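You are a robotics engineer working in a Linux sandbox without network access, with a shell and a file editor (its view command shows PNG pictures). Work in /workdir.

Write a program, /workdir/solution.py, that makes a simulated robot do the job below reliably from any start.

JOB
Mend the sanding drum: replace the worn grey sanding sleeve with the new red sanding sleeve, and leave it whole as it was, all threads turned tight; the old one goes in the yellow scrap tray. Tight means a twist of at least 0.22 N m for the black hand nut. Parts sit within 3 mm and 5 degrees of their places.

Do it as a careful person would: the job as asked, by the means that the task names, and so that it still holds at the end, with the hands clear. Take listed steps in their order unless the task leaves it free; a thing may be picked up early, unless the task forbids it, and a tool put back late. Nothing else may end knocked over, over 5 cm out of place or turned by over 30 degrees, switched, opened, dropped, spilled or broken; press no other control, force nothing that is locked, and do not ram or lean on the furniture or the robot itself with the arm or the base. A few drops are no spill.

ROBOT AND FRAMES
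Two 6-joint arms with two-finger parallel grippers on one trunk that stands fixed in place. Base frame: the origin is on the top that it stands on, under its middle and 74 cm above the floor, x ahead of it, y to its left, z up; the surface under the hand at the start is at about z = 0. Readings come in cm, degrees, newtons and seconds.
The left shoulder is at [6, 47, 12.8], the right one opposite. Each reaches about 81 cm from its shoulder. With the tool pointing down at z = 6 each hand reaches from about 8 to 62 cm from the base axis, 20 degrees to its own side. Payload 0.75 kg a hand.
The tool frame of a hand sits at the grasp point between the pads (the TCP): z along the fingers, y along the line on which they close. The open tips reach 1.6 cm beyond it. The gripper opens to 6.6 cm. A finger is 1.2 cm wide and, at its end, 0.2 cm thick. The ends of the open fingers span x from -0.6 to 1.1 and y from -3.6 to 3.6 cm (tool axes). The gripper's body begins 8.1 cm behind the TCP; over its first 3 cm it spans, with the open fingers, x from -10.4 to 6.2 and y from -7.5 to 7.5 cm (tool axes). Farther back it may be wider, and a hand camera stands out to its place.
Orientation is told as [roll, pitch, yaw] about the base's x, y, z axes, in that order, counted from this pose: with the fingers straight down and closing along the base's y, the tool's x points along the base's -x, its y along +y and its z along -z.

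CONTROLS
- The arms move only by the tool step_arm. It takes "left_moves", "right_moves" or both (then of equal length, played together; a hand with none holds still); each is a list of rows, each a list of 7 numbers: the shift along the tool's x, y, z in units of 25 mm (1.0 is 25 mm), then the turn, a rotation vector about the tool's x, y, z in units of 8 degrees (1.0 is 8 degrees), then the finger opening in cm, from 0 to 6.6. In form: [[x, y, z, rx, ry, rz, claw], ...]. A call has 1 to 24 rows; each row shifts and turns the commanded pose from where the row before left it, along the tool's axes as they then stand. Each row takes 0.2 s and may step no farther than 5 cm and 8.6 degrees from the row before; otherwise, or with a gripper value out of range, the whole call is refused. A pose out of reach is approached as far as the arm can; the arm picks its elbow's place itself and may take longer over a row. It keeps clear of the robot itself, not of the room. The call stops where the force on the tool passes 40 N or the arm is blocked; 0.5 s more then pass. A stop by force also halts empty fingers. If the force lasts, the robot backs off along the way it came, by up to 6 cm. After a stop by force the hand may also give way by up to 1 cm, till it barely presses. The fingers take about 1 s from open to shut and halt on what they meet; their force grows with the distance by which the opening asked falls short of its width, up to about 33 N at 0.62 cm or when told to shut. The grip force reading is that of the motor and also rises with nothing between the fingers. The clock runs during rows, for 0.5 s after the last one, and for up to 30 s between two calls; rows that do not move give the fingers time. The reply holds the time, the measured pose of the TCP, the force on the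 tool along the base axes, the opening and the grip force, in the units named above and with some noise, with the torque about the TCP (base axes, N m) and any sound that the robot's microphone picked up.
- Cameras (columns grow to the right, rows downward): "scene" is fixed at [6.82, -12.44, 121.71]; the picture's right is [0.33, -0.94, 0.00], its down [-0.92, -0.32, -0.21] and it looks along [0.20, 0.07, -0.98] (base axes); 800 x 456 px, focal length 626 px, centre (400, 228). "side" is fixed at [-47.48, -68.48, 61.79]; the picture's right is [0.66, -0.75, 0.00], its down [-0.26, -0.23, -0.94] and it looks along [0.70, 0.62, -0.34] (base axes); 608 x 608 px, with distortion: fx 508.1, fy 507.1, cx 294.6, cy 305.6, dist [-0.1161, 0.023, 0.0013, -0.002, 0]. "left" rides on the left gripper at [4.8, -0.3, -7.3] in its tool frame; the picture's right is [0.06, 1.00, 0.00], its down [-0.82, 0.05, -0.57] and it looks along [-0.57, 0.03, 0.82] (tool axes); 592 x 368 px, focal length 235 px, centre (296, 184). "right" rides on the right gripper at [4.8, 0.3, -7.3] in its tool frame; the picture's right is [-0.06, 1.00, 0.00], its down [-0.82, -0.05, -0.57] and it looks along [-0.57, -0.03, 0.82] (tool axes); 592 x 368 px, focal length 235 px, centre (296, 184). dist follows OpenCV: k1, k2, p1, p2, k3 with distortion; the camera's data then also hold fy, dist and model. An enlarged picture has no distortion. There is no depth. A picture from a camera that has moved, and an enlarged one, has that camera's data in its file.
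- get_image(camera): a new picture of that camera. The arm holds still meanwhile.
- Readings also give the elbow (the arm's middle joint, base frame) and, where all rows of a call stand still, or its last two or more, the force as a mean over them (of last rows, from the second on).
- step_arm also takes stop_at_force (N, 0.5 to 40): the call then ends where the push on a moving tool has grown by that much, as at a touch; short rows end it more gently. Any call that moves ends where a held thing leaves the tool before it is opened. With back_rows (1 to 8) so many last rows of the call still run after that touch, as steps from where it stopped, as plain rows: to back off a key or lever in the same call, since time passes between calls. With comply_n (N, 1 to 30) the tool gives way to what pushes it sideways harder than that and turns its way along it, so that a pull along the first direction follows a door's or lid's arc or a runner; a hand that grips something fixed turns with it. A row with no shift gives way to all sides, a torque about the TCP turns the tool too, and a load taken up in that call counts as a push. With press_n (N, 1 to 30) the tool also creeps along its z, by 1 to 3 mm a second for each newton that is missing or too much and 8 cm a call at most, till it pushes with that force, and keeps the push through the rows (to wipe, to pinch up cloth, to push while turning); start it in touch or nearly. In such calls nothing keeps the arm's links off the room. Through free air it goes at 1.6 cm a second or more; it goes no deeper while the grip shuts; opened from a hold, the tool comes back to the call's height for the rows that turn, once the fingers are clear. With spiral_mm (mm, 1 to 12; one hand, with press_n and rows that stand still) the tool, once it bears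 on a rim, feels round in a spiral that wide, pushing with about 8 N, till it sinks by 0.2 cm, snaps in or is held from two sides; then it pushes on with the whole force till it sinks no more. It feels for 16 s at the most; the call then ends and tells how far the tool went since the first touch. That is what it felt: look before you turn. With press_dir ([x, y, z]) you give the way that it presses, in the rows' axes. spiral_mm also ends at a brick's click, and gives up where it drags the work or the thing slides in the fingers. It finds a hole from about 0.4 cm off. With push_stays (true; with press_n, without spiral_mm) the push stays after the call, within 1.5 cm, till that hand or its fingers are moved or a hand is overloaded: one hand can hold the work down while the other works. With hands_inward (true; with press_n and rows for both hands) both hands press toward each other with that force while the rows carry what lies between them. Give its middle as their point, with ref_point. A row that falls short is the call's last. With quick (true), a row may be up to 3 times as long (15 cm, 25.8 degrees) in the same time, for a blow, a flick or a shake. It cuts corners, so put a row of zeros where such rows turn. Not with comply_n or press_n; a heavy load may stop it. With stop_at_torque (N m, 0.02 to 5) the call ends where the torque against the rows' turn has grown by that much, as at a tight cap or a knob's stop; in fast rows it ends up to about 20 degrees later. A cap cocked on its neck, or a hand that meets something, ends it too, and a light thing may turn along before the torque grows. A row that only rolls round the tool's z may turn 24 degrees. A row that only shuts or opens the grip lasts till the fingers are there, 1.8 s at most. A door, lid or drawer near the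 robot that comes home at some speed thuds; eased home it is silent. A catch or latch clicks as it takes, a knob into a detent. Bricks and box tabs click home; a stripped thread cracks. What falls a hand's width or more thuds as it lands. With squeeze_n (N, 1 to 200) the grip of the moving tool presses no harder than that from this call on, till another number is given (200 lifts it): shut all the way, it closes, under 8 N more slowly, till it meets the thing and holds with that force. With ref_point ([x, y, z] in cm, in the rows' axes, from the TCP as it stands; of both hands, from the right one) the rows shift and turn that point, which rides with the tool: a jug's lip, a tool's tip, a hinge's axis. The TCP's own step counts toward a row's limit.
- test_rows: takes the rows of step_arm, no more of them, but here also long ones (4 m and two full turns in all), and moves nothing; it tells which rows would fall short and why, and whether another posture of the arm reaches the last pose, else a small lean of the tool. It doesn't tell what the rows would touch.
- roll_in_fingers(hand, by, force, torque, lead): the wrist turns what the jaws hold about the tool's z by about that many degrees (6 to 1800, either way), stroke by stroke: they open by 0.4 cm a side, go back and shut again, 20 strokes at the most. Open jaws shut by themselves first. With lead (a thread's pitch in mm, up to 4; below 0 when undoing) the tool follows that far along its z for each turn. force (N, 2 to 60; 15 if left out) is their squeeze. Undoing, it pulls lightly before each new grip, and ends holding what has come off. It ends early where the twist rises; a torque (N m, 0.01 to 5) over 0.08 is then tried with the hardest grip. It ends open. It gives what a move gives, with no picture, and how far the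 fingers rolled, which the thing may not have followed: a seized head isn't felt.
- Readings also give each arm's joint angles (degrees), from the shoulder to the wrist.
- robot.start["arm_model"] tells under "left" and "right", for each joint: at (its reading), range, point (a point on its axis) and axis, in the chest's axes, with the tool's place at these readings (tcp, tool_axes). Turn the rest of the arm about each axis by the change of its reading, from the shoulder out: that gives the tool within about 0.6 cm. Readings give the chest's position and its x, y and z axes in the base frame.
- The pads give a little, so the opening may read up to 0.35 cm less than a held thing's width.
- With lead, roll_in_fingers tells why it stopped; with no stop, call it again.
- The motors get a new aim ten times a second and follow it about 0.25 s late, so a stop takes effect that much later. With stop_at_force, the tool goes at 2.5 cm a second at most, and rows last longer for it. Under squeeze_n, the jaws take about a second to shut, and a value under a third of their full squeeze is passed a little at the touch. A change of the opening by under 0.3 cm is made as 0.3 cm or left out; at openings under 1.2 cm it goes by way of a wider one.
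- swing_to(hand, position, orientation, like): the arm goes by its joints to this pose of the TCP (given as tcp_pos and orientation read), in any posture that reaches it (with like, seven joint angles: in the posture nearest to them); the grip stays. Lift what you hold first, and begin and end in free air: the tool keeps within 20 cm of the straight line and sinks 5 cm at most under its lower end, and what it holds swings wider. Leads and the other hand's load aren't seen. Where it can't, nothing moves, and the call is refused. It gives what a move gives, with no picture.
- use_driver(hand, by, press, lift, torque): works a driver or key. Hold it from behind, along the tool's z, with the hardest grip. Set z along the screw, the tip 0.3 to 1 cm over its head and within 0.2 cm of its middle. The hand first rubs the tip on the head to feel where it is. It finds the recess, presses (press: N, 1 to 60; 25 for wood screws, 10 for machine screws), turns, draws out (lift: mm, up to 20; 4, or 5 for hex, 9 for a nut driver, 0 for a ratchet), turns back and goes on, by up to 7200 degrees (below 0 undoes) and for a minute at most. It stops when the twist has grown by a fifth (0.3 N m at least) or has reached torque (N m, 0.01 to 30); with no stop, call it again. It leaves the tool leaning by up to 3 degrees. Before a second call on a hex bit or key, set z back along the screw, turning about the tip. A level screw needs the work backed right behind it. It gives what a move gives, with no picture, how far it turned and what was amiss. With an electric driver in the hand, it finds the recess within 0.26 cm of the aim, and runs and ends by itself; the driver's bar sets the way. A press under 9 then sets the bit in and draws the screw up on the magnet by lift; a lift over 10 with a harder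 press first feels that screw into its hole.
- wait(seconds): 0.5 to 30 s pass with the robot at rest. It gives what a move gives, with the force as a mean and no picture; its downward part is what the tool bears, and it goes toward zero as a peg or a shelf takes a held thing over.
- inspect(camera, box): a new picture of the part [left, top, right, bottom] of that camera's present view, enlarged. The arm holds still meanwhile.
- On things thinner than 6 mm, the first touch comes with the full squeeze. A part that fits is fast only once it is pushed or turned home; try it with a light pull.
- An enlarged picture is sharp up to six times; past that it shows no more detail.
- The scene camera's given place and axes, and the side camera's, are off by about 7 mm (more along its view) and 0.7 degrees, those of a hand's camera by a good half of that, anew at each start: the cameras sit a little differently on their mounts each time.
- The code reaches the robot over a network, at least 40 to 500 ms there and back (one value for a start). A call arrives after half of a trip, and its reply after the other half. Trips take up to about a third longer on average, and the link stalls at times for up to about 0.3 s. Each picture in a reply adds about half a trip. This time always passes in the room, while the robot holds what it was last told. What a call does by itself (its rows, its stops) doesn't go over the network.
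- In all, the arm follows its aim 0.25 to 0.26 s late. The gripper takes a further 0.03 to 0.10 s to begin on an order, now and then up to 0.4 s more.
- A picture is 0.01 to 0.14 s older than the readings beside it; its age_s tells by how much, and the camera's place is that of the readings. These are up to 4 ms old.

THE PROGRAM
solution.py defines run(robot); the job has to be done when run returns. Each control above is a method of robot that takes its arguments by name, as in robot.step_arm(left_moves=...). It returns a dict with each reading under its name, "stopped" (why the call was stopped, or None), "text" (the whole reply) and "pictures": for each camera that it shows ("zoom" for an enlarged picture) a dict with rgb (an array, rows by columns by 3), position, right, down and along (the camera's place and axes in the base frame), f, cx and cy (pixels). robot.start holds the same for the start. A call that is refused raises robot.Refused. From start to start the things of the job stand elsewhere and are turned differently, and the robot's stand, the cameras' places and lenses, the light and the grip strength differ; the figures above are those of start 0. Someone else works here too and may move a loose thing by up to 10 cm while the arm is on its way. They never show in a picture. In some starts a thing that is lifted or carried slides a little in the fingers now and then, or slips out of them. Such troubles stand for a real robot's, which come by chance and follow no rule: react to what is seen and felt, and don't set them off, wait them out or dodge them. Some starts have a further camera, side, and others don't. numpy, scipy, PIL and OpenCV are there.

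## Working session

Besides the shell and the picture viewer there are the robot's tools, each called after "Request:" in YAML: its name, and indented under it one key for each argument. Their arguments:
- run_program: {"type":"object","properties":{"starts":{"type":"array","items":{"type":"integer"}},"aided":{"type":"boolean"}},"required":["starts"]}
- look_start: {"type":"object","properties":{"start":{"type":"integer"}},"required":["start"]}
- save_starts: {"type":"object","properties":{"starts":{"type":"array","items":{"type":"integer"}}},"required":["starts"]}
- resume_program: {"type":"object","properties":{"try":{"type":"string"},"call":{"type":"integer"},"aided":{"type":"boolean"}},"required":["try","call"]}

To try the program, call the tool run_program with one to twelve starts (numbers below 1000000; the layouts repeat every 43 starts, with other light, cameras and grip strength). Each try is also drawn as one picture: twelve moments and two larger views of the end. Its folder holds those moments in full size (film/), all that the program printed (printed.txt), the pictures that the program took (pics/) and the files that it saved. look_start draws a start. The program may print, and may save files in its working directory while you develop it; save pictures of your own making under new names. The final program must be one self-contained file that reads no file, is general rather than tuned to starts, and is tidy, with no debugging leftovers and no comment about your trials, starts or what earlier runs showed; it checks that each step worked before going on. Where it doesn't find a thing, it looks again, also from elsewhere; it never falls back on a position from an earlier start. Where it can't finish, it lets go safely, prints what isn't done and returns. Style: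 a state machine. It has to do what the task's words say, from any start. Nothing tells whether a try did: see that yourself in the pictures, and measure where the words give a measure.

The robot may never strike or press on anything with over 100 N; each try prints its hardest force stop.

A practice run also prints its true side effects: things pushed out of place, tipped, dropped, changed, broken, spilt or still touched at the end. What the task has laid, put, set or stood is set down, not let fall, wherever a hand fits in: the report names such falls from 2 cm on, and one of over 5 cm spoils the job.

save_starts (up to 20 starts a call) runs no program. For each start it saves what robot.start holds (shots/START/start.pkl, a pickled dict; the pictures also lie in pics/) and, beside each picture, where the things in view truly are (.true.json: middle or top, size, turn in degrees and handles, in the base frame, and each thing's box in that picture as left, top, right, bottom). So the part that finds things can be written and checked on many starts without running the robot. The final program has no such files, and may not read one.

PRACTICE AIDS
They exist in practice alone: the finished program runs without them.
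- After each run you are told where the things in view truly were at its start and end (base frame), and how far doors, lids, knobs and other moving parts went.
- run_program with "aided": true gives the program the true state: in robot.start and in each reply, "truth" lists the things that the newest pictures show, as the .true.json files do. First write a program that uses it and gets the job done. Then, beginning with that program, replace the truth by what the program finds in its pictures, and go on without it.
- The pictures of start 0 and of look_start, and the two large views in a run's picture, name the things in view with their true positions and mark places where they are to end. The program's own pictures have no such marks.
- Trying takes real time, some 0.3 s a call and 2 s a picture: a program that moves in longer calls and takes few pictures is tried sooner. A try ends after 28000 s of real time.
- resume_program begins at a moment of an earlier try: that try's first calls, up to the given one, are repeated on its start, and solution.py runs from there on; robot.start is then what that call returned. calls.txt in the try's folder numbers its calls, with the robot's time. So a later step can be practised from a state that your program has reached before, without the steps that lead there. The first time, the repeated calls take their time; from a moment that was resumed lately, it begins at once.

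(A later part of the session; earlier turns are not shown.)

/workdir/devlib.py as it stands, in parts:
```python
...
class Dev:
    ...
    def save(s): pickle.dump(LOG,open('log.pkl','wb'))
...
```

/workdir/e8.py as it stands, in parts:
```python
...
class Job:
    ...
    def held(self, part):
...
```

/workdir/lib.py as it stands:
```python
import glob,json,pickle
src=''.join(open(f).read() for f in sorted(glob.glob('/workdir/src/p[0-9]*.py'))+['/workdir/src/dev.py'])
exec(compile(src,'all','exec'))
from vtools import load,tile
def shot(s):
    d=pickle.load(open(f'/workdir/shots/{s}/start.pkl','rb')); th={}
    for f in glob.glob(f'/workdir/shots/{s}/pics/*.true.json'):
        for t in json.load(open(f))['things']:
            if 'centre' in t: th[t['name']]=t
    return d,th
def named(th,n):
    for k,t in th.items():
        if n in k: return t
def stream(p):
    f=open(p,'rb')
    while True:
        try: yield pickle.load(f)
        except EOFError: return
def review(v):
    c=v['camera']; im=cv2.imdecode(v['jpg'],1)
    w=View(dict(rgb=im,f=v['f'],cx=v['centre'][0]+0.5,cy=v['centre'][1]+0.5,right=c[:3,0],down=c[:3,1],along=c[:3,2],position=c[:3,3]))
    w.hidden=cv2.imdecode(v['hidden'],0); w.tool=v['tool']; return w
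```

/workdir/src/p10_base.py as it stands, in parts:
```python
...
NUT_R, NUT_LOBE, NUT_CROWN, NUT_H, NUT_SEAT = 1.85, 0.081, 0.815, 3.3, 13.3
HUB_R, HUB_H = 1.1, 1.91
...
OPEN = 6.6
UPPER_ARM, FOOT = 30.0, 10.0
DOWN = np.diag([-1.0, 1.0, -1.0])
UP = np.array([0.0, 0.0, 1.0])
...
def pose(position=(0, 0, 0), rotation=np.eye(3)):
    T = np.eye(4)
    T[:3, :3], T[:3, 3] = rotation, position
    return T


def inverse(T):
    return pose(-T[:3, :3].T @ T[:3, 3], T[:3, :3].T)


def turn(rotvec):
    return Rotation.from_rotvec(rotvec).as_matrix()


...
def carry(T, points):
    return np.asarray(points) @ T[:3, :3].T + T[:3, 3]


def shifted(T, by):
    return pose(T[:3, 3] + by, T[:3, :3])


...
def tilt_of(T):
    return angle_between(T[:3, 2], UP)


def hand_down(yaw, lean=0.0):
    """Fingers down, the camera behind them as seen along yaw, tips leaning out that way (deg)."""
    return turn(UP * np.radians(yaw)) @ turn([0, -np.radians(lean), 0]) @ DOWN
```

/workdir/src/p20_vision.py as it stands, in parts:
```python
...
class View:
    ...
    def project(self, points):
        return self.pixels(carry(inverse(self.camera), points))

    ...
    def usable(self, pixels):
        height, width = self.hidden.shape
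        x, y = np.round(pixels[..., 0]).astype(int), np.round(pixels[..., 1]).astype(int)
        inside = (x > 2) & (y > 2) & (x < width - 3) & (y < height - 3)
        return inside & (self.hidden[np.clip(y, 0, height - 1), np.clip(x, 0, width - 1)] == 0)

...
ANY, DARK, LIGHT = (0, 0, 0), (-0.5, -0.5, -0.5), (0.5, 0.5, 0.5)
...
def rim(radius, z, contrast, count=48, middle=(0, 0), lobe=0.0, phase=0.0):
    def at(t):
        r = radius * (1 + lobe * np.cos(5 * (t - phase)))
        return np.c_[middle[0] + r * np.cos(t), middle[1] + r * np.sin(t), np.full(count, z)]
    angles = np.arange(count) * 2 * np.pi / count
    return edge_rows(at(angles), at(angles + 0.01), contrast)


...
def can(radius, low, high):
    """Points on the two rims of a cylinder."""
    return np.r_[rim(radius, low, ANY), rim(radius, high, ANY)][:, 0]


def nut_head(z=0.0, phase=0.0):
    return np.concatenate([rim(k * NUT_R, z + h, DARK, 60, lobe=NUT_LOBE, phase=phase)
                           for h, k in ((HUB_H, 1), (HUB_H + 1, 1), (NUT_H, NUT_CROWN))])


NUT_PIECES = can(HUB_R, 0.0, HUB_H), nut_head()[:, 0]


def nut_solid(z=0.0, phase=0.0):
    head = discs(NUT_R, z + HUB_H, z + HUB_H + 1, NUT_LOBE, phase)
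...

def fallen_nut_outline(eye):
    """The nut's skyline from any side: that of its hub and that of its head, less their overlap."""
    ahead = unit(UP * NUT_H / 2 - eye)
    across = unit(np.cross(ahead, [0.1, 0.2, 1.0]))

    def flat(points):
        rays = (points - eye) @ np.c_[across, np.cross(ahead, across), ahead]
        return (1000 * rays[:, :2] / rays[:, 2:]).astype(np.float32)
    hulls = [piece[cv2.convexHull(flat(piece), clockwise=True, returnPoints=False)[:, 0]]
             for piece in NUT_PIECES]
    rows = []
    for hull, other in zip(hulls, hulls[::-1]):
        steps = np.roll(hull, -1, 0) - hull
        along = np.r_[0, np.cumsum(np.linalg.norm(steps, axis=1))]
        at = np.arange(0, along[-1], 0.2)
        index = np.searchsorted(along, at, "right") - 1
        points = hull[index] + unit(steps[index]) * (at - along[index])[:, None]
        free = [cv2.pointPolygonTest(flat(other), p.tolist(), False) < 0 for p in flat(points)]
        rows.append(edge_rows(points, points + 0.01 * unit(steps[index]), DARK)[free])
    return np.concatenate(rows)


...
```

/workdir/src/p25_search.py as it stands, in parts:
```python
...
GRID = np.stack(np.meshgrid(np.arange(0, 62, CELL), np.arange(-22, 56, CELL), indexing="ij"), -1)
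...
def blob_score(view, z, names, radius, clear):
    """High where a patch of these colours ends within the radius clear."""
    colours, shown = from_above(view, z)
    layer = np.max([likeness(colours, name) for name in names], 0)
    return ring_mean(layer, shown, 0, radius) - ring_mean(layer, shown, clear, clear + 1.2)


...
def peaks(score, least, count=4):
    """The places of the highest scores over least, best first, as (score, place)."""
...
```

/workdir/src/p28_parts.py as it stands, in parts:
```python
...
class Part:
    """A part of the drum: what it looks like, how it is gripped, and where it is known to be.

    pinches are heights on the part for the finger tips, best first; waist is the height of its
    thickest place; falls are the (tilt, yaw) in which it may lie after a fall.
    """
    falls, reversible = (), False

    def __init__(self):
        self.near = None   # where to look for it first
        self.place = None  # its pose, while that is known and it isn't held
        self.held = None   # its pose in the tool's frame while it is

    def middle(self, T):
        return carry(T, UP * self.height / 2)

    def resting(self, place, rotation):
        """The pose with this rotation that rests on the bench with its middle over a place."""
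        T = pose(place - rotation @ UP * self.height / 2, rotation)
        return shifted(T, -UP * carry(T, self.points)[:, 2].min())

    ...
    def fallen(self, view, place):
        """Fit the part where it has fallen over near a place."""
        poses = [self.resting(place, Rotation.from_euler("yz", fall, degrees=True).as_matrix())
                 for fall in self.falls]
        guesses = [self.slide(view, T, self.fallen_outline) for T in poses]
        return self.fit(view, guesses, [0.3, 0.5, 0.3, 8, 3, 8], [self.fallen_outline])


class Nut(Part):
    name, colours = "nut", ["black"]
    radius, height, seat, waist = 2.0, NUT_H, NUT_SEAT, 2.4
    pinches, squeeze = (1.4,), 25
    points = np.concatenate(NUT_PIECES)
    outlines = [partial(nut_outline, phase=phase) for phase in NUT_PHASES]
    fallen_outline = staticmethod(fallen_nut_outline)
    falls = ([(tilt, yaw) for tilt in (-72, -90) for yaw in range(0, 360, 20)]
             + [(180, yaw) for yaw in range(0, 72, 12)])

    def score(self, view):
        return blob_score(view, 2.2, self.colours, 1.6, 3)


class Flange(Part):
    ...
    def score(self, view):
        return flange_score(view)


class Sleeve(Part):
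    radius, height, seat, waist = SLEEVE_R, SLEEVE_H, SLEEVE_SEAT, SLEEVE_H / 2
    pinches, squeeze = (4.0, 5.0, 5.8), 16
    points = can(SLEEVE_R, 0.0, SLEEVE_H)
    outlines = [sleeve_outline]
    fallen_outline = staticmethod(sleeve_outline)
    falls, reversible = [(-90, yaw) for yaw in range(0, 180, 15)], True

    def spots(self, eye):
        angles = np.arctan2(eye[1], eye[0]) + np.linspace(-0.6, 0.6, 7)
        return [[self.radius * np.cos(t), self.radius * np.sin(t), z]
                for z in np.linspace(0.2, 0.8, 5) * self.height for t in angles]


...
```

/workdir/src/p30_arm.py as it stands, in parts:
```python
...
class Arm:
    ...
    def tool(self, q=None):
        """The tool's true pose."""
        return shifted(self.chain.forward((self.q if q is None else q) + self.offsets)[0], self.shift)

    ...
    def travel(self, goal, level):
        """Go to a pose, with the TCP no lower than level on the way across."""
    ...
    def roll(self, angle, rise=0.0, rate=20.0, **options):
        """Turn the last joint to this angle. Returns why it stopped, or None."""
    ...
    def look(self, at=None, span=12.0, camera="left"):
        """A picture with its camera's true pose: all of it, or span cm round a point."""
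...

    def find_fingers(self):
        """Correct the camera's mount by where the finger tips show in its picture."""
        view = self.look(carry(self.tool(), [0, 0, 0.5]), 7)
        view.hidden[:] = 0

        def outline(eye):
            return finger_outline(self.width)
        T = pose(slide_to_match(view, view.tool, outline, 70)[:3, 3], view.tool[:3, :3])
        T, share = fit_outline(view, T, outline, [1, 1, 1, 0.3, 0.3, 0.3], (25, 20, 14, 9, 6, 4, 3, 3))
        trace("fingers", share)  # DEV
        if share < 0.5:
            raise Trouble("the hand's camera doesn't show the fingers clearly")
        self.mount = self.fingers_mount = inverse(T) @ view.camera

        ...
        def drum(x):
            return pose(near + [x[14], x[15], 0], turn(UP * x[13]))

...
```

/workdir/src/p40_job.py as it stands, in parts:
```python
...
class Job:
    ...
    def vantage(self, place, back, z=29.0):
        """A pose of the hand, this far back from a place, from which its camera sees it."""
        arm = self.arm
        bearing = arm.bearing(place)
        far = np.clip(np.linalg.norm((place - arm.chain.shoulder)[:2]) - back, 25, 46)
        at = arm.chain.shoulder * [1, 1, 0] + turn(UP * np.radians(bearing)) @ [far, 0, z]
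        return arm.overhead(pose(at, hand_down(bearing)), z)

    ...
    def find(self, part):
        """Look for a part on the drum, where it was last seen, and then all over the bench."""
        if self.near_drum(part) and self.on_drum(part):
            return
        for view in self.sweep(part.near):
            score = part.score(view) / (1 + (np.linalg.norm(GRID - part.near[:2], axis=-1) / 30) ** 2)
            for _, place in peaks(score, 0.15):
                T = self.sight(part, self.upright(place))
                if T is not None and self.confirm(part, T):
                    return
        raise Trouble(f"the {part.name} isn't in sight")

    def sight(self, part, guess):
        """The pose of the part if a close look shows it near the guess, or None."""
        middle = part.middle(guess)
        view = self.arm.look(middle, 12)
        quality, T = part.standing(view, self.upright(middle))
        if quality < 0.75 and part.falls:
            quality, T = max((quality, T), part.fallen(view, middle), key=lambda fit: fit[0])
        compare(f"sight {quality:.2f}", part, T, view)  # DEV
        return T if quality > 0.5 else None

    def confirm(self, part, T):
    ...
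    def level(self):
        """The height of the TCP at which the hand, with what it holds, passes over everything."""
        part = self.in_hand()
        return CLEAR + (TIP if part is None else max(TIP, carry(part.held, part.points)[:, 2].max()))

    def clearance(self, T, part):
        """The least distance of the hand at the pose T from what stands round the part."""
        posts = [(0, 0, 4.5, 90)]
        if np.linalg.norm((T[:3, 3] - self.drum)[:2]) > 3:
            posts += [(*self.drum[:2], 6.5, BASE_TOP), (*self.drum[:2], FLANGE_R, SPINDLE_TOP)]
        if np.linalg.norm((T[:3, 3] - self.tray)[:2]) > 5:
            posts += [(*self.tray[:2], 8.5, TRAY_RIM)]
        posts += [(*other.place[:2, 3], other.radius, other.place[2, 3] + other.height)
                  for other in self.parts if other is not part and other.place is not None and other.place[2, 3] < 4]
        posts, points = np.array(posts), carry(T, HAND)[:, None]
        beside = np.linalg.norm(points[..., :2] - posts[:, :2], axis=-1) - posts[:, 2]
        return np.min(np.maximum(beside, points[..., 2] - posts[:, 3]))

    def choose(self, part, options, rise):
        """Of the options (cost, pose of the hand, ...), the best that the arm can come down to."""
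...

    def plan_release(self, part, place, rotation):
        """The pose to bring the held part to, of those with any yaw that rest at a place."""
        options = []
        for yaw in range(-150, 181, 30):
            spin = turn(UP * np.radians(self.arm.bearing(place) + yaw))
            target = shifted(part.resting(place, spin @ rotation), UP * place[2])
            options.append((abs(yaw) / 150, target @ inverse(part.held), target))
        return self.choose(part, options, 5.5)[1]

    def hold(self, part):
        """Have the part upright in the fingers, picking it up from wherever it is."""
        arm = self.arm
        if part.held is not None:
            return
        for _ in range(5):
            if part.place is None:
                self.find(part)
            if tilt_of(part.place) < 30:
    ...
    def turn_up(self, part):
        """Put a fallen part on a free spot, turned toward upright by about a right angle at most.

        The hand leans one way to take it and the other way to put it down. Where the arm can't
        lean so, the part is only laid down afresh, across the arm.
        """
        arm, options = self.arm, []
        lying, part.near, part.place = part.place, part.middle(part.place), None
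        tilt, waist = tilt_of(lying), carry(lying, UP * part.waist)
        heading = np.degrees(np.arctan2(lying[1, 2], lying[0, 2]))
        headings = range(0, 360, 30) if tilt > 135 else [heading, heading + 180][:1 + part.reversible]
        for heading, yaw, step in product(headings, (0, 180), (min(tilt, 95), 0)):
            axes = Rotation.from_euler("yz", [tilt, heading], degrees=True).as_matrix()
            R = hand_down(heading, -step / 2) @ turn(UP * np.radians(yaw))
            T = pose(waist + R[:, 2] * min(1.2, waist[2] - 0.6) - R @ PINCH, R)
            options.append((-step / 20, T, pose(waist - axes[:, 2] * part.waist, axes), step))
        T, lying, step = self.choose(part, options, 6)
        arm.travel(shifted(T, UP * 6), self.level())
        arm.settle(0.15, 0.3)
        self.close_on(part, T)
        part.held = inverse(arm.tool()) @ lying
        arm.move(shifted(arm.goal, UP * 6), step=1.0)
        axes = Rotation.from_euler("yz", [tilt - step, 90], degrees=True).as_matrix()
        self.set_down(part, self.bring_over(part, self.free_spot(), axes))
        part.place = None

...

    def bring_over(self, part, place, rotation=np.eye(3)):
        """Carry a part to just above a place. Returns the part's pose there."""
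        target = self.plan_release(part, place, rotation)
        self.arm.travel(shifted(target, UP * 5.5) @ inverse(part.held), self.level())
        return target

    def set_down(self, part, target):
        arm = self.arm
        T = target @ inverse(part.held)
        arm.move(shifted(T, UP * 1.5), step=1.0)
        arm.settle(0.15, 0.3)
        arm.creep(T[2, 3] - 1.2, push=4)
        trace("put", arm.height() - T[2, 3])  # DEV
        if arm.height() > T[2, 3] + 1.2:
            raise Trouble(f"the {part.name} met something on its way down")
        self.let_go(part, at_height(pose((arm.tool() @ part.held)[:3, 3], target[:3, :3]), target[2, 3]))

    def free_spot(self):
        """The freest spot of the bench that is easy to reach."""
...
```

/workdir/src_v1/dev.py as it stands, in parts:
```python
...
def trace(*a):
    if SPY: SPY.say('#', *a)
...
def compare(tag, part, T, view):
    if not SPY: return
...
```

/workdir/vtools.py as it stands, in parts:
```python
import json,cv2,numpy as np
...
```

View /workdir/viz/a.png

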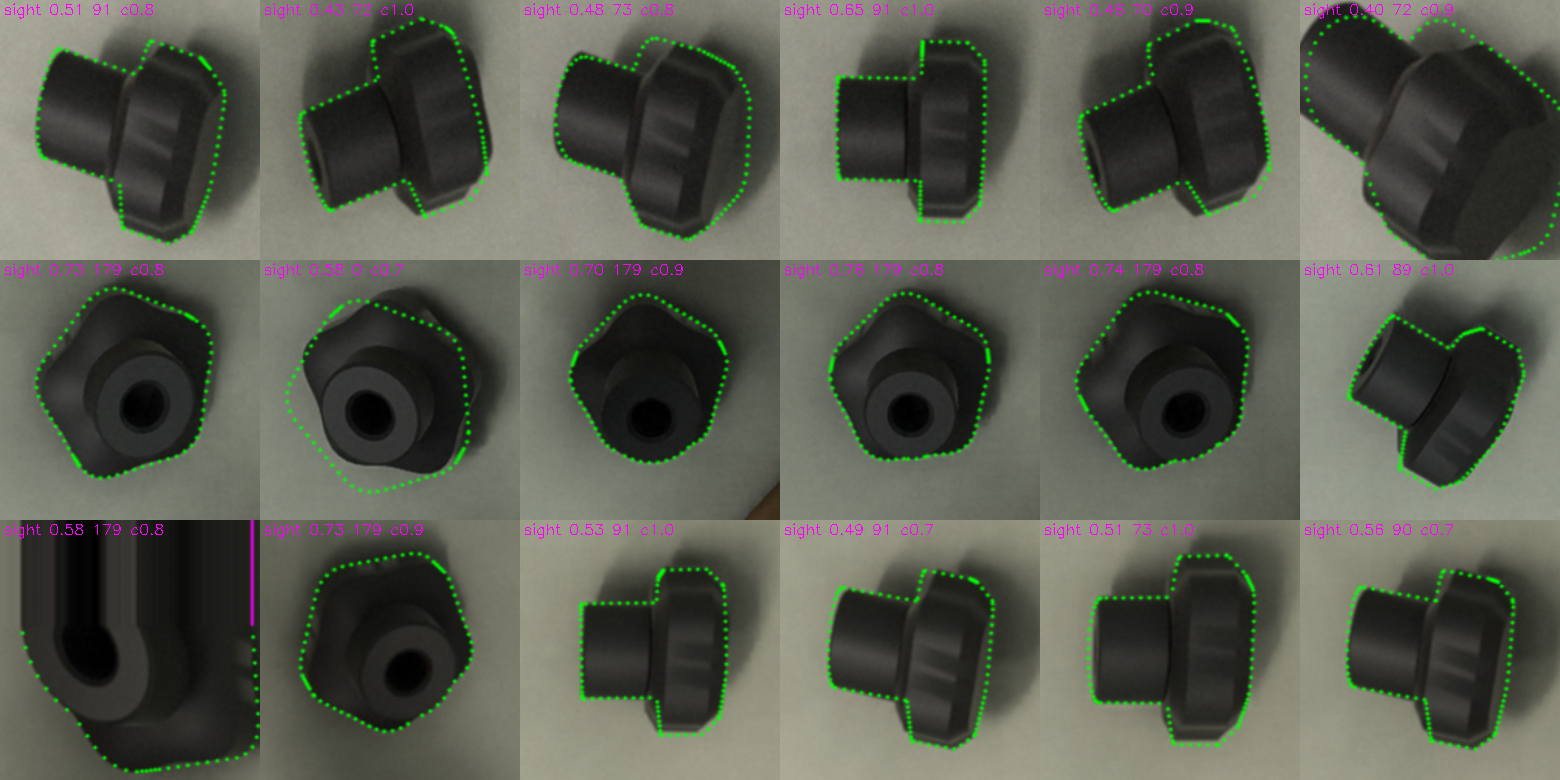

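```bash
cd /workdir && grep '# fingers' runs/01[3456]_start*/trace.txt | sort -k3 | head -6; ls runs/016_start26/pics | head -8; grep -E "^# (cal|fingers)" runs/016_start26/trace.txt | cut -c1-150; python3 - <<'E'
from lib import *
from PIL import Image
import subprocess
L=subprocess.getoutput("grep '# fingers' runs/01[3456]_start*/trace.txt | sort -k3 | head -4").split('\n')
ims=[]
for d in dict.fromkeys(l.split('/trace')[0] for l in L):
    fs=sorted(glob.glob(d+'/pics/*zoom*.png')+glob.glob(d+'/pics/*zoom*.jpg'))[:3]; print(fs)
    ims+=[np.array(Image.open(f).convert('RGB').resize((592,368))) for f in fs]
Image.fromarray(np.vstack([np.hstack(ims[i:i+3]) for i in range(0,len(ims),3)])).save('viz/a.png')
E
```

```text
runs/016_start26/trace.txt:# fingers 0.43333333333333335
runs/016_start26/trace.txt:# fingers 0.5084745762711864
runs/015_start22/trace.txt:# fingers 0.6833333333333333
runs/014_start21/trace.txt:# fingers 0.711864406779661
runs/014_start0/trace.txt:# fingers 0.8
runs/014_start18/trace.txt:# fingers 0.8448275862068966
000_left.json
000_left.png
000_right.json
000_right.png
000_scene.json
000_scene.png
000_side.json
000_side.png
# fingers 0.43333333333333335
# fingers 0.5084745762711864
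# cal 0.79 0.01 [-0.07  0.03  0.09 -0.47 -0.34  0.74] [31.11 14.78  0.  ]
# cal 0.77 0.37 [-0.03  0.67  0.21 -0.28 -0.71  1.22] [31.24 14.49  0.  ]
# cal 0.85 1.02 [-0.04  0.53 -0.36 -0.16  0.06  1.22] [31.02 14.57  0.  ]
# cal 0.87 0.92 [-0.01 -0.03  0.06 -0.16  0.2   1.53] [30.82 14.79  0.  ]
# cal 0.86 0.95 [-0.03  0.2  -0.08 -0.1   0.11  1.35] [30.87 14.69  0.  ]
# cal 0.87 0.89 [-0.04  0.3  -0.18 -0.05  0.13  1.32] [30.86 14.65  0.  ]
# cal 0.87 1.38 [-0.01  0.42 -0.55 -0.07  0.4   1.58] [30.88 14.6   0.  ]
# cal 0.81 1.28 [-0.    0.45 -0.64 -0.07  0.46  1.61] [30.89 14.59  0.  ]
['runs/016_start26/pics/002_zoom.png', 'runs/016_start26/pics/014_zoom.png', 'runs/016_start26/pics/015_zoom.png']
['runs/015_start22/pics/002_zoom.png', 'runs/015_start22/pics/003_zoom.png', 'runs/015_start22/pics/006_zoom.png']
['runs/014_start21/pics/002_zoom.png', 'runs/014_start21/pics/003_zoom.png', 'runs/014_start21/pics/006_zoom.png']
```

View /workdir/viz/a.png

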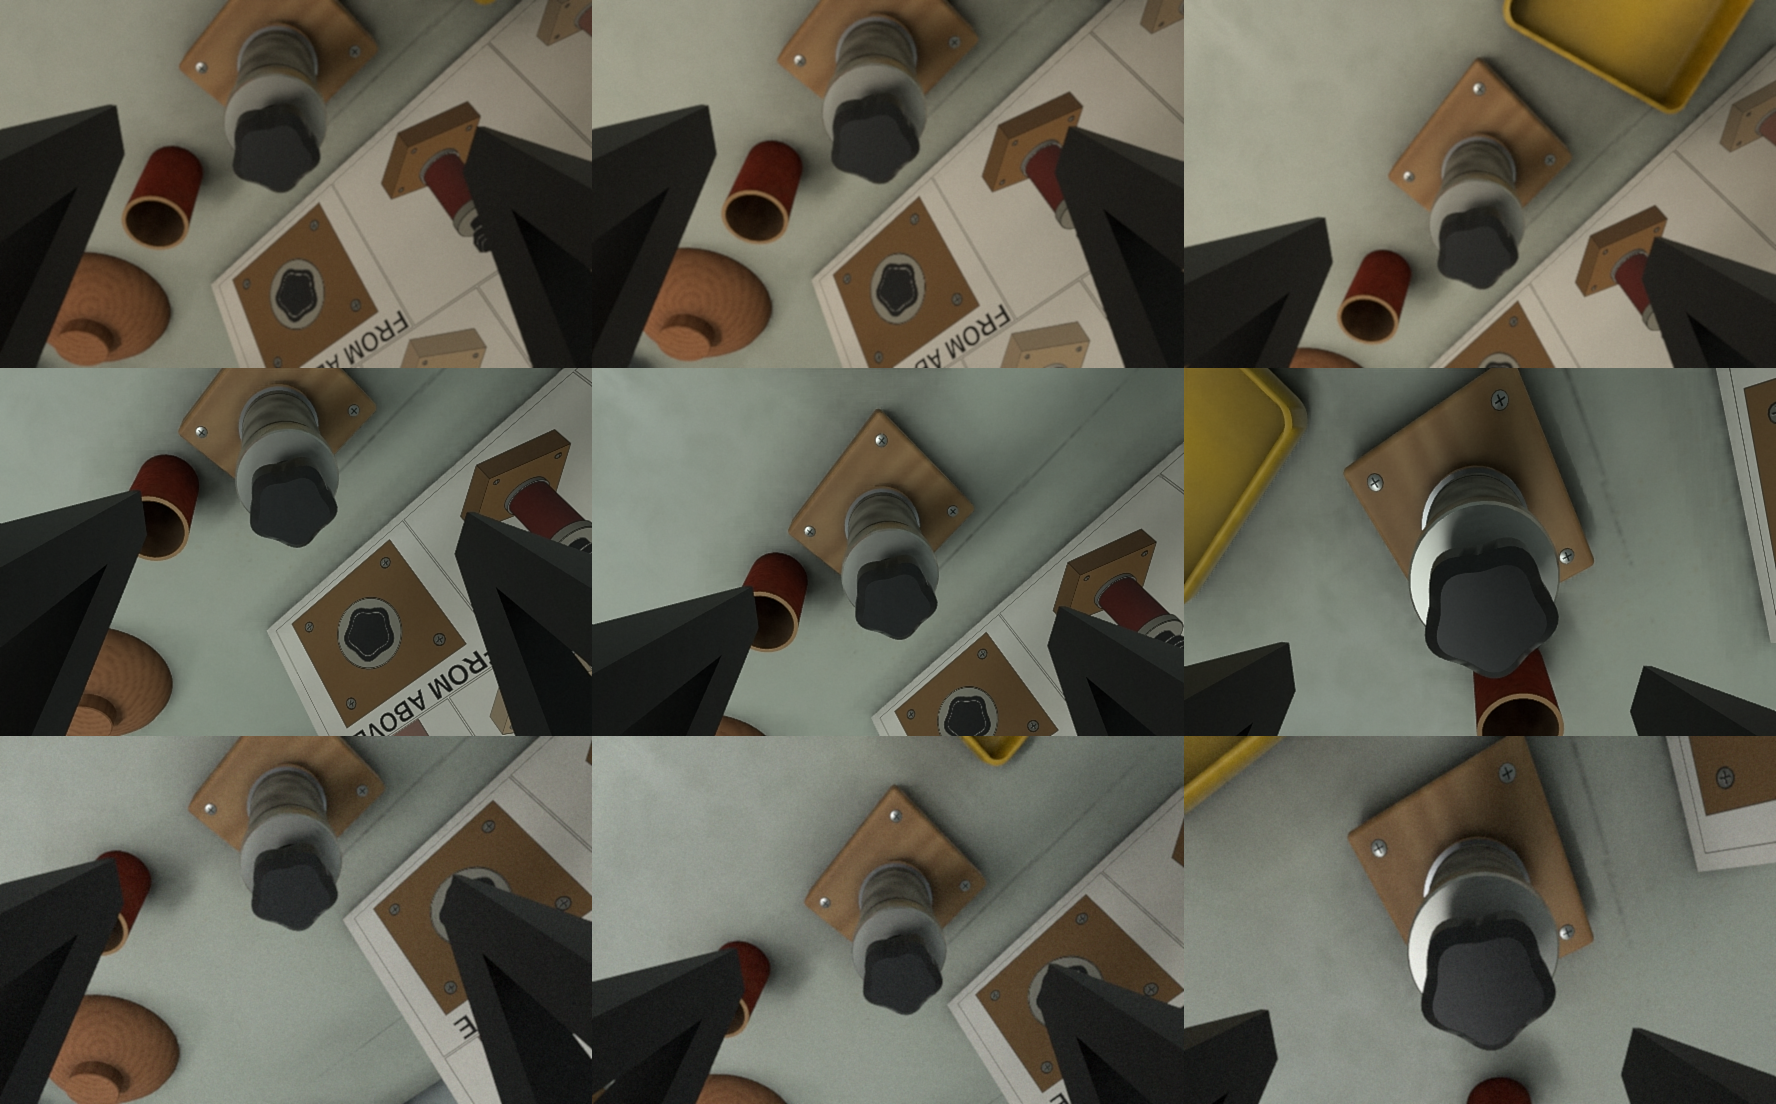

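```bash
cd /workdir && cat > ed.py <<'E'
def sub(f,a,b):
    f='/workdir/src/'+f; s=open(f).read(); assert s.count(a)==1,(f,a,s.count(a)); open(f,'w').write(s.replace(a,b))
def between(f,a,b,new):
    f='/workdir/src/'+f; s=open(f).read(); assert s.count(a)==1,(f,a,s.count(a)); i=s.index(a); j=s.index(b,i); open(f,'w').write(s[:i]+new+s[j:])
B,V,S,P,A,J='p10_base.py p20_vision.py p25_search.py p28_parts.py p30_arm.py p40_job.py'.split()
E
python3 - <<'E'
from ed import *
between(A,'    def find_fingers','        view.hidden[:] = 0','''    def find_fingers(self):
        """Correct the camera's mount by where the finger tips show in its pictures.

        The brightest of several backgrounds sets them off best.
        """
        images = []
        for angle in (-90, 90, -40, 0):
            self.roll(angle)
            view = self.look(carry(self.tool(), [0, 0, 0.5]), 7)
            images.append(view.image)
        view.image = np.max(images, 0)
''')
sub(A,'if share < 0.5:','if share < 0.65:')
sub(V,'NUT_PIECES = can(HUB_R, 0.0, HUB_H), nut_head()[:, 0]\n\n\n','')
sub(V,'def fallen_nut_outline(eye):','def fallen_nut_outline(eye):')
sub(V,'''    hulls = [piece[cv2.convexHull(flat(piece), clockwise=True, returnPoints=False)[:, 0]]
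             for piece in NUT_PIECES]
''','''    head = np.r_[nut_head(), rim(NUT_CROWN * NUT_R, HUB_H - 0.2, DARK, 60, lobe=NUT_LOBE)][:, 0]
    hulls = [piece[cv2.convexHull(flat(piece), clockwise=True, returnPoints=False)[:, 0]]
             for piece in (can(HUB_R, 0.0, HUB_H), head)]
''')
sub(P,'points = np.concatenate(NUT_PIECES)','points = np.r_[can(HUB_R, 0.0, HUB_H), can(2.0, HUB_H, NUT_H)]')
between(P,'    falls = ([(tilt','    def score(self, view):\n        return blob_score(view, 2.2','''    falls = [*product((0, 24, 48), [90], range(0, 360, 20)), *product(range(0, 72, 12), [180], [0])]

''')
sub(P,'[(-90, yaw) for yaw in range(0, 180, 15)], True','[*product([0], [90], range(0, 180, 15))], True')
sub(P,'from_euler("yz", fall','from_euler("zyz", fall')
sub(P,'falls are the (tilt, yaw)','falls are the (spin, tilt, yaw)')
sub(P,'[0.3, 0.5, 0.3, 8, 3, 8]','[0.3, 0.3, 0.3, 5, 5, 12]')
sub(J,'''        compare(f"sight {quality:.2f}", part, T, view)  # DEV
        return T if quality > 0.5 else None''','''        compare(f"sight {quality:.2f}", part, T, view)  # DEV
        shown = np.mean(view.usable(view.project(carry(T, part.points))))
        return T if quality > 0.5 and shown > 0.7 else None''')
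sub(J,'''            for _, place in peaks(score, 0.15):''','''            for _, place in peaks(score * (np.linalg.norm(GRID, axis=-1) > MAST_R + 2), 0.15):''')
sub(J,'''        bearing = arm.bearing(place)
        far = np.clip(np.linalg.norm((place - arm.chain.shoulder)[:2]) - back, 25, 46)
''','''        far = np.clip(np.linalg.norm((place - arm.chain.shoulder)[:2]) - back, 25, 46)
        bearing = np.clip(arm.bearing(place), np.interp(far, [30, 40], [-95, -80]), 0)
''')
sub(J,'posts = [(0, 0, 4.5, 90)]','posts = [(0, 0, MAST_R, 90)]')
sub(B,'UPPER_ARM, FOOT = 30.0, 10.0','UPPER_ARM, FOOT, MAST_R = 30.0, 10.0, 4.5')
sub(J,'''        return np.min(np.maximum(beside, points[..., 2] - posts[:, 3]))''','''        leaflet = 0.8 * (max(self.drum[0] + 6, T[0, 3] + 3) + 0.7 * points[..., 2] - points[..., 0])
        return min(np.min(np.maximum(beside, points[..., 2] - posts[:, 3])), leaflet.min())''')
sub(J,'''from what stands round the part."""''','''from what stands round the part, and from
        the leaflet that may slope up behind it."""''')
between(J,'    def plan_release','    def hold(','''    def plan_release(self, part, place, rotation, held):
        """Of the part's poses with any yaw that rest at a place, the best for a hand that holds it so."""
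        options = []
        for yaw in range(-150, 181, 30):
            spin = turn(UP * np.radians(self.arm.bearing(place) + yaw))
            target = shifted(part.resting(place, spin @ rotation), UP * place[2])
            options.append((abs(yaw) / 150, target @ inverse(held), target))
        return self.choose(part, options, 5.5)[1]

''')
between(J,'    def bring_over','    def set_down','''    def bring_over(self, part, place, rotation=np.eye(3), later=None):
        """Carry a part to just above a place, turned to suit this hold or a later one.
        Returns the part's pose down there."""
        target = self.plan_release(part, place, rotation, part.held if later is None else later)
        self.arm.travel(shifted(target, UP * 5.5) @ inverse(part.held), self.level())
        return target

''')
sub(J,'''        axes = Rotation.from_euler("yz", [tilt - step, 90], degrees=True).as_matrix()
        self.set_down(part, self.bring_over(part, self.free_spot(), axes))
''','''        later = None if step else part.held @ pose(rotation=turn([0, -np.pi / 4, 0]))
        axes = turn([0, np.radians(tilt - step), 0])
        self.set_down(part, self.bring_over(part, self.free_spot(), axes, later))
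''')
sub(J,'the part is only laid down afresh, across the arm.','the part is only laid down afresh, pointing where it can.')
E
./build.sh dev src/dev_drop.py; python3 - <<'E'
from lib import *
import time
P=Nut()
for s in (24,25,26):
    vs=[v for v in stream(f'runs/016_start{s}/views.pkl') if v['tag'].startswith('sight') and v['part']=='nut']
    t=[v for v in vs if np.linalg.norm(v['T'][:2,3]-named(v['truth'],'nut')['centre'][:2])<3][:7]
    f=sorted([v for v in vs if np.linalg.norm(v['T'][:2,3]-named(v['truth'],'nut')['centre'][:2])>4],key=lambda v:v['tag'])[-3:]
    for grp in (t,f):
        o=[]
        for v in grp:
            w=review(v); t0=time.time(); q,T=P.fallen(w,P.middle(v['T'])); o.append(f"{q:.2f}/{tilt_of(T):.0f}/{P.middle(T)[2]:.1f}/{np.mean(w.usable(w.project(carry(T,P.points)))):.1f}")
        print(s,*o,round(time.time()-t0,1))
# sign check of the later hold
lying=pose([0,0,0],turn([0,np.pi/2,0])); held=inverse(pose([0,0,0],hand_down(0)))@lying
print((lying@inverse(held@pose(rotation=turn([0,-np.pi/4,0]))))[:3,2], hand_down(0,-45)[:,2])
E
```

```text
1533 solution.py
24 0.69/90/1.8/1.0 0.79/90/1.7/1.0 0.65/90/1.9/1.0 0.78/91/1.9/1.0 0.79/90/1.7/1.0 0.71/90/1.7/1.0 0.65/90/1.8/1.0 2.8
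24 0.48/177/1.7/0.8 0.36/89/2.1/0.4 0.48/91/1.9/1.0 3.2
25 0.70/179/1.6/1.0 0.56/179/1.6/1.0 0.71/179/1.7/1.0 0.77/179/1.6/1.0 0.75/179/1.7/1.0 0.80/89/1.9/1.0 0.81/90/2.0/1.0 3.0
25 0.49/90/2.0/1.0 0.45/91/2.0/1.0 0.63/91/2.0/0.5 3.2
26 0.69/179/1.7/0.6 0.73/179/1.7/1.0 0.74/90/1.9/1.0 0.58/90/1.9/1.0 0.78/90/1.8/1.0 0.61/90/1.8/1.0 0.74/90/1.9/1.0 3.0
26 0.48/179/1.6/1.0 0.55/87/2.1/0.8 0.52/88/2.1/0.9 3.3
[-0.71  0.   -0.71] [-0.71  0.   -0.71]
```

Request:
run_program:
  starts: [24,25,26,27]
  aided: true

```text
start 24: the program ran to its end; ended at 779 s after 426 calls; force stops 0; side effects: none; picture: runs/017_start24/film.png
truly, at the start (base frame, cm): new red sanding sleeve middle [43.7, 3.1, 3.8], turned -166.0 degrees; aluminium drum flange middle [35.8, 19.7, 12.7], turned -90.0 degrees; black hand nut middle [35.8, 19.7, 15.0], turned -90.0 degrees; worn grey sanding sleeve middle [35.8, 19.7, 8.4], turned -90.0 degrees; yellow scrap tray top [30.8, 39.3, 0.4], turned -80.0 degrees; yellow scrap tray middle [30.8, 39.3, 1.8], turned -80.0 degrees; leaflet middle [59.2, -39.8, 13.3], turned -90.0 degrees; leaflet middle [55.8, 34.8, 13.3], turned -93.0 degrees; cork backing block middle [26.8, -16.8, 1.5], turned -90.0 degrees
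truly, at the end (base frame, cm): rubber drum core middle [35.8, 19.7, 8.4], turned -89.0 degrees; new red sanding sleeve middle [16.3, 8.5, 3.8], turned 30.0 degrees; aluminium drum flange middle [28.5, 5.7, 0.6], turned -108.0 degrees; black hand nut middle [21.3, 19.6, 1.7], turned 113.0 degrees; worn grey sanding sleeve middle [30.7, 39.3, 4.2], turned 148.0 degrees; yellow scrap tray top [30.8, 39.3, 0.4], turned -80.0 degrees; leaflet middle [59.2, -39.8, 13.3], turned -90.0 degrees; yellow scrap tray middle [30.8, 39.3, 1.8], turned -80.0 degrees; cork backing block middle [26.8, -16.8, 1.5], turned -90.0 degrees; turned cherry bowl middle [39.8, -11.3, 2.8], turned -90.0 degrees
unscrew_nut: the nut has left the fingers
scrap_old_sleeve: the worn sleeve has left the fingers
scrap_old_sleeve: the arm stopped: out of reach
fit_new_sleeve: the new sleeve has left the fingers
fit_new_sleeve: the arm stopped: out of reach
fit_new_sleeve: the arm stopped: out of reach
fit_new_sleeve: the arm stopped: out of reach
fit_new_sleeve: the arm stopped: out of reach
fit_new_sleeve: the arm stopped: out of reach
letting go: the arm stopped: out of reach
letting go: the arm stopped: out of reach
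letting go: the arm stopped: out of reach
Not done: fit new sleeve, fit flange, fit nut, screw nut down, tighten nut, inspect work

start 25: the program ran to its end; ended at 1147 s after 652 calls; force stops 0; side effects: none; picture: runs/017_start25/film.png
truly, at the start (base frame, cm): new red sanding sleeve middle [36.8, 7.8, 3.8], turned 155.0 degrees; aluminium drum flange middle [30.8, 14.7, 12.7], turned -90.0 degrees; black hand nut middle [30.8, 14.7, 15.0], turned -90.0 degrees; worn grey sanding sleeve middle [30.8, 14.7, 8.4], turned -90.0 degrees; yellow scrap tray top [17.2, 30.0, 0.4], turned -74.0 degrees; leaflet middle [54.2, -44.8, 13.3], turned -90.0 degrees; yellow scrap tray middle [17.2, 30.0, 1.8], turned -74.0 degrees; cork backing block middle [21.8, -21.8, 1.5], turned -90.0 degrees; turned cherry bowl middle [34.8, -16.3, 2.8], turned -90.0 degrees; leaflet middle [52.9, 14.7, 13.3], turned -86.0 degrees
truly, at the end (base frame, cm): new red sanding sleeve middle [30.7, 14.6, 8.3], turned -31.0 degrees; aluminium drum flange middle [30.8, 14.6, 12.7], turned 91.0 degrees; black hand nut middle [30.8, 14.7, 14.9], turned -174.0 degrees; worn grey sanding sleeve middle [17.3, 30.2, 4.2], turned -70.0 degrees; yellow scrap tray top [17.2, 30.0, 0.4], turned -74.0 degrees; yellow scrap tray middle [17.2, 30.0, 1.8], turned -74.0 degrees; leaflet middle [54.2, -44.8, 13.3], turned -90.0 degrees; cork backing block middle [21.8, -21.8, 1.5], turned -90.0 degrees; leaflet middle [52.9, 14.7, 13.3], turned -86.0 degrees; turned cherry bowl middle [34.8, -16.3, 2.8], turned -90.0 degrees
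unscrew_nut: the nut has left the fingers
scrap_old_sleeve: the worn sleeve has left the fingers
fit_new_sleeve: the new sleeve has left the fingers
The drum has its new sleeve, the nut is tight and the old sleeve is in the tray.

start 26: the program ran to its end; ended at 1142 s after 675 calls; force stops 0; side effects: none; picture: runs/017_start26/film.png
truly, at the start (base frame, cm): new red sanding sleeve middle [31.3, 1.6, 3.8], turned 49.0 degrees; aluminium drum flange middle [30.8, 14.7, 12.7], turned -90.0 degrees; black hand nut middle [30.8, 14.7, 15.0], turned -90.0 degrees; worn grey sanding sleeve middle [30.8, 14.7, 8.4], turned -90.0 degrees; yellow scrap tray top [30.1, 30.1, 0.4], turned -72.0 degrees; yellow scrap tray middle [30.1, 30.1, 1.8], turned -72.0 degrees; leaflet middle [54.2, -44.8, 13.3], turned -90.0 degrees; leaflet middle [50.4, 14.9, 13.3], turned -89.0 degrees; cork backing block middle [21.8, -21.8, 1.5], turned -90.0 degrees; turned cherry bowl middle [34.8, -16.3, 2.8], turned -90.0 degrees
truly, at the end (base frame, cm): new red sanding sleeve middle [30.8, 14.6, 8.4], turned 173.0 degrees; aluminium drum flange middle [30.8, 14.6, 12.7], turned -89.0 degrees; black hand nut middle [30.8, 14.7, 14.9], turned 72.0 degrees; worn grey sanding sleeve middle [30.3, 30.2, 4.2], turned -20.0 degrees; yellow scrap tray top [30.1, 30.1, 0.4], turned -72.0 degrees; yellow scrap tray middle [30.1, 30.1, 1.8], turned -72.0 degrees; leaflet middle [54.2, -44.8, 13.3], turned -90.0 degrees; leaflet middle [50.4, 14.9, 13.3], turned -89.0 degrees; cork backing block middle [21.8, -21.8, 1.5], turned -90.0 degrees; turned cherry bowl middle [34.8, -16.3, 2.8], turned -90.0 degrees
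unscrew_nut: the nut has left the fingers
park_nut: the arm stopped: out of reach
park_nut: the arm stopped: out of reach
park_nut: the arm stopped: out of reach
scrap_old_sleeve: the worn sleeve has left the fingers
fit_new_sleeve: the new sleeve has left the fingers
The drum has its new sleeve, the nut is tight and the old sleeve is in the tray.

start 27: the program ran to its end; ended at 955 s after 391 calls; force stops 0; side effects: none; picture: runs/017_start27/film.png
truly, at the start (base frame, cm): new red sanding sleeve middle [19.0, 9.6, 3.8], turned -85.0 degrees; aluminium drum flange middle [40.8, 14.7, 12.7], turned -90.0 degrees; black hand nut middle [40.8, 14.7, 15.0], turned -90.0 degrees; worn grey sanding sleeve middle [40.8, 14.7, 8.4], turned -90.0 degrees; yellow scrap tray top [34.4, 31.2, 0.4], turned -117.0 degrees; yellow scrap tray middle [34.4, 31.2, 1.8], turned -117.0 degrees; leaflet middle [56.6, 21.7, 13.3], turned -90.0 degrees; cork backing block middle [31.8, -21.8, 1.5], turned -90.0 degrees; leaflet middle [64.2, -44.8, 13.3], turned -90.0 degrees
truly, at the end (base frame, cm): new red sanding sleeve middle [19.0, 9.6, 3.8], turned -85.0 degrees; aluminium drum flange middle [40.8, 14.7, 12.7], turned -90.0 degrees; black hand nut middle [16.1, 23.2, 1.7], turned -25.0 degrees; worn grey sanding sleeve middle [40.8, 14.7, 8.4], turned -90.0 degrees; yellow scrap tray top [34.4, 31.2, 0.4], turned -117.0 degrees; leaflet middle [56.6, 21.7, 13.3], turned -90.0 degrees; yellow scrap tray middle [34.4, 31.2, 1.8], turned -117.0 degrees; cork backing block middle [31.8, -21.8, 1.5], turned -90.0 degrees; leaflet middle [64.2, -44.8, 13.3], turned -90.0 degrees
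unscrew_nut: the nut has left the fingers
park_nut: the nut isn't in sight
park_nut: the nut isn't in sight
park_nut: the nut isn't in sight
park_nut: the nut isn't in sight
park_nut: the nut isn't in sight
park_nut: the nut isn't in sight
Not done: park nut, park flange, scrap old sleeve, fit new sleeve, fit flange, fit nut, screw nut down, tighten nut, inspect work
```

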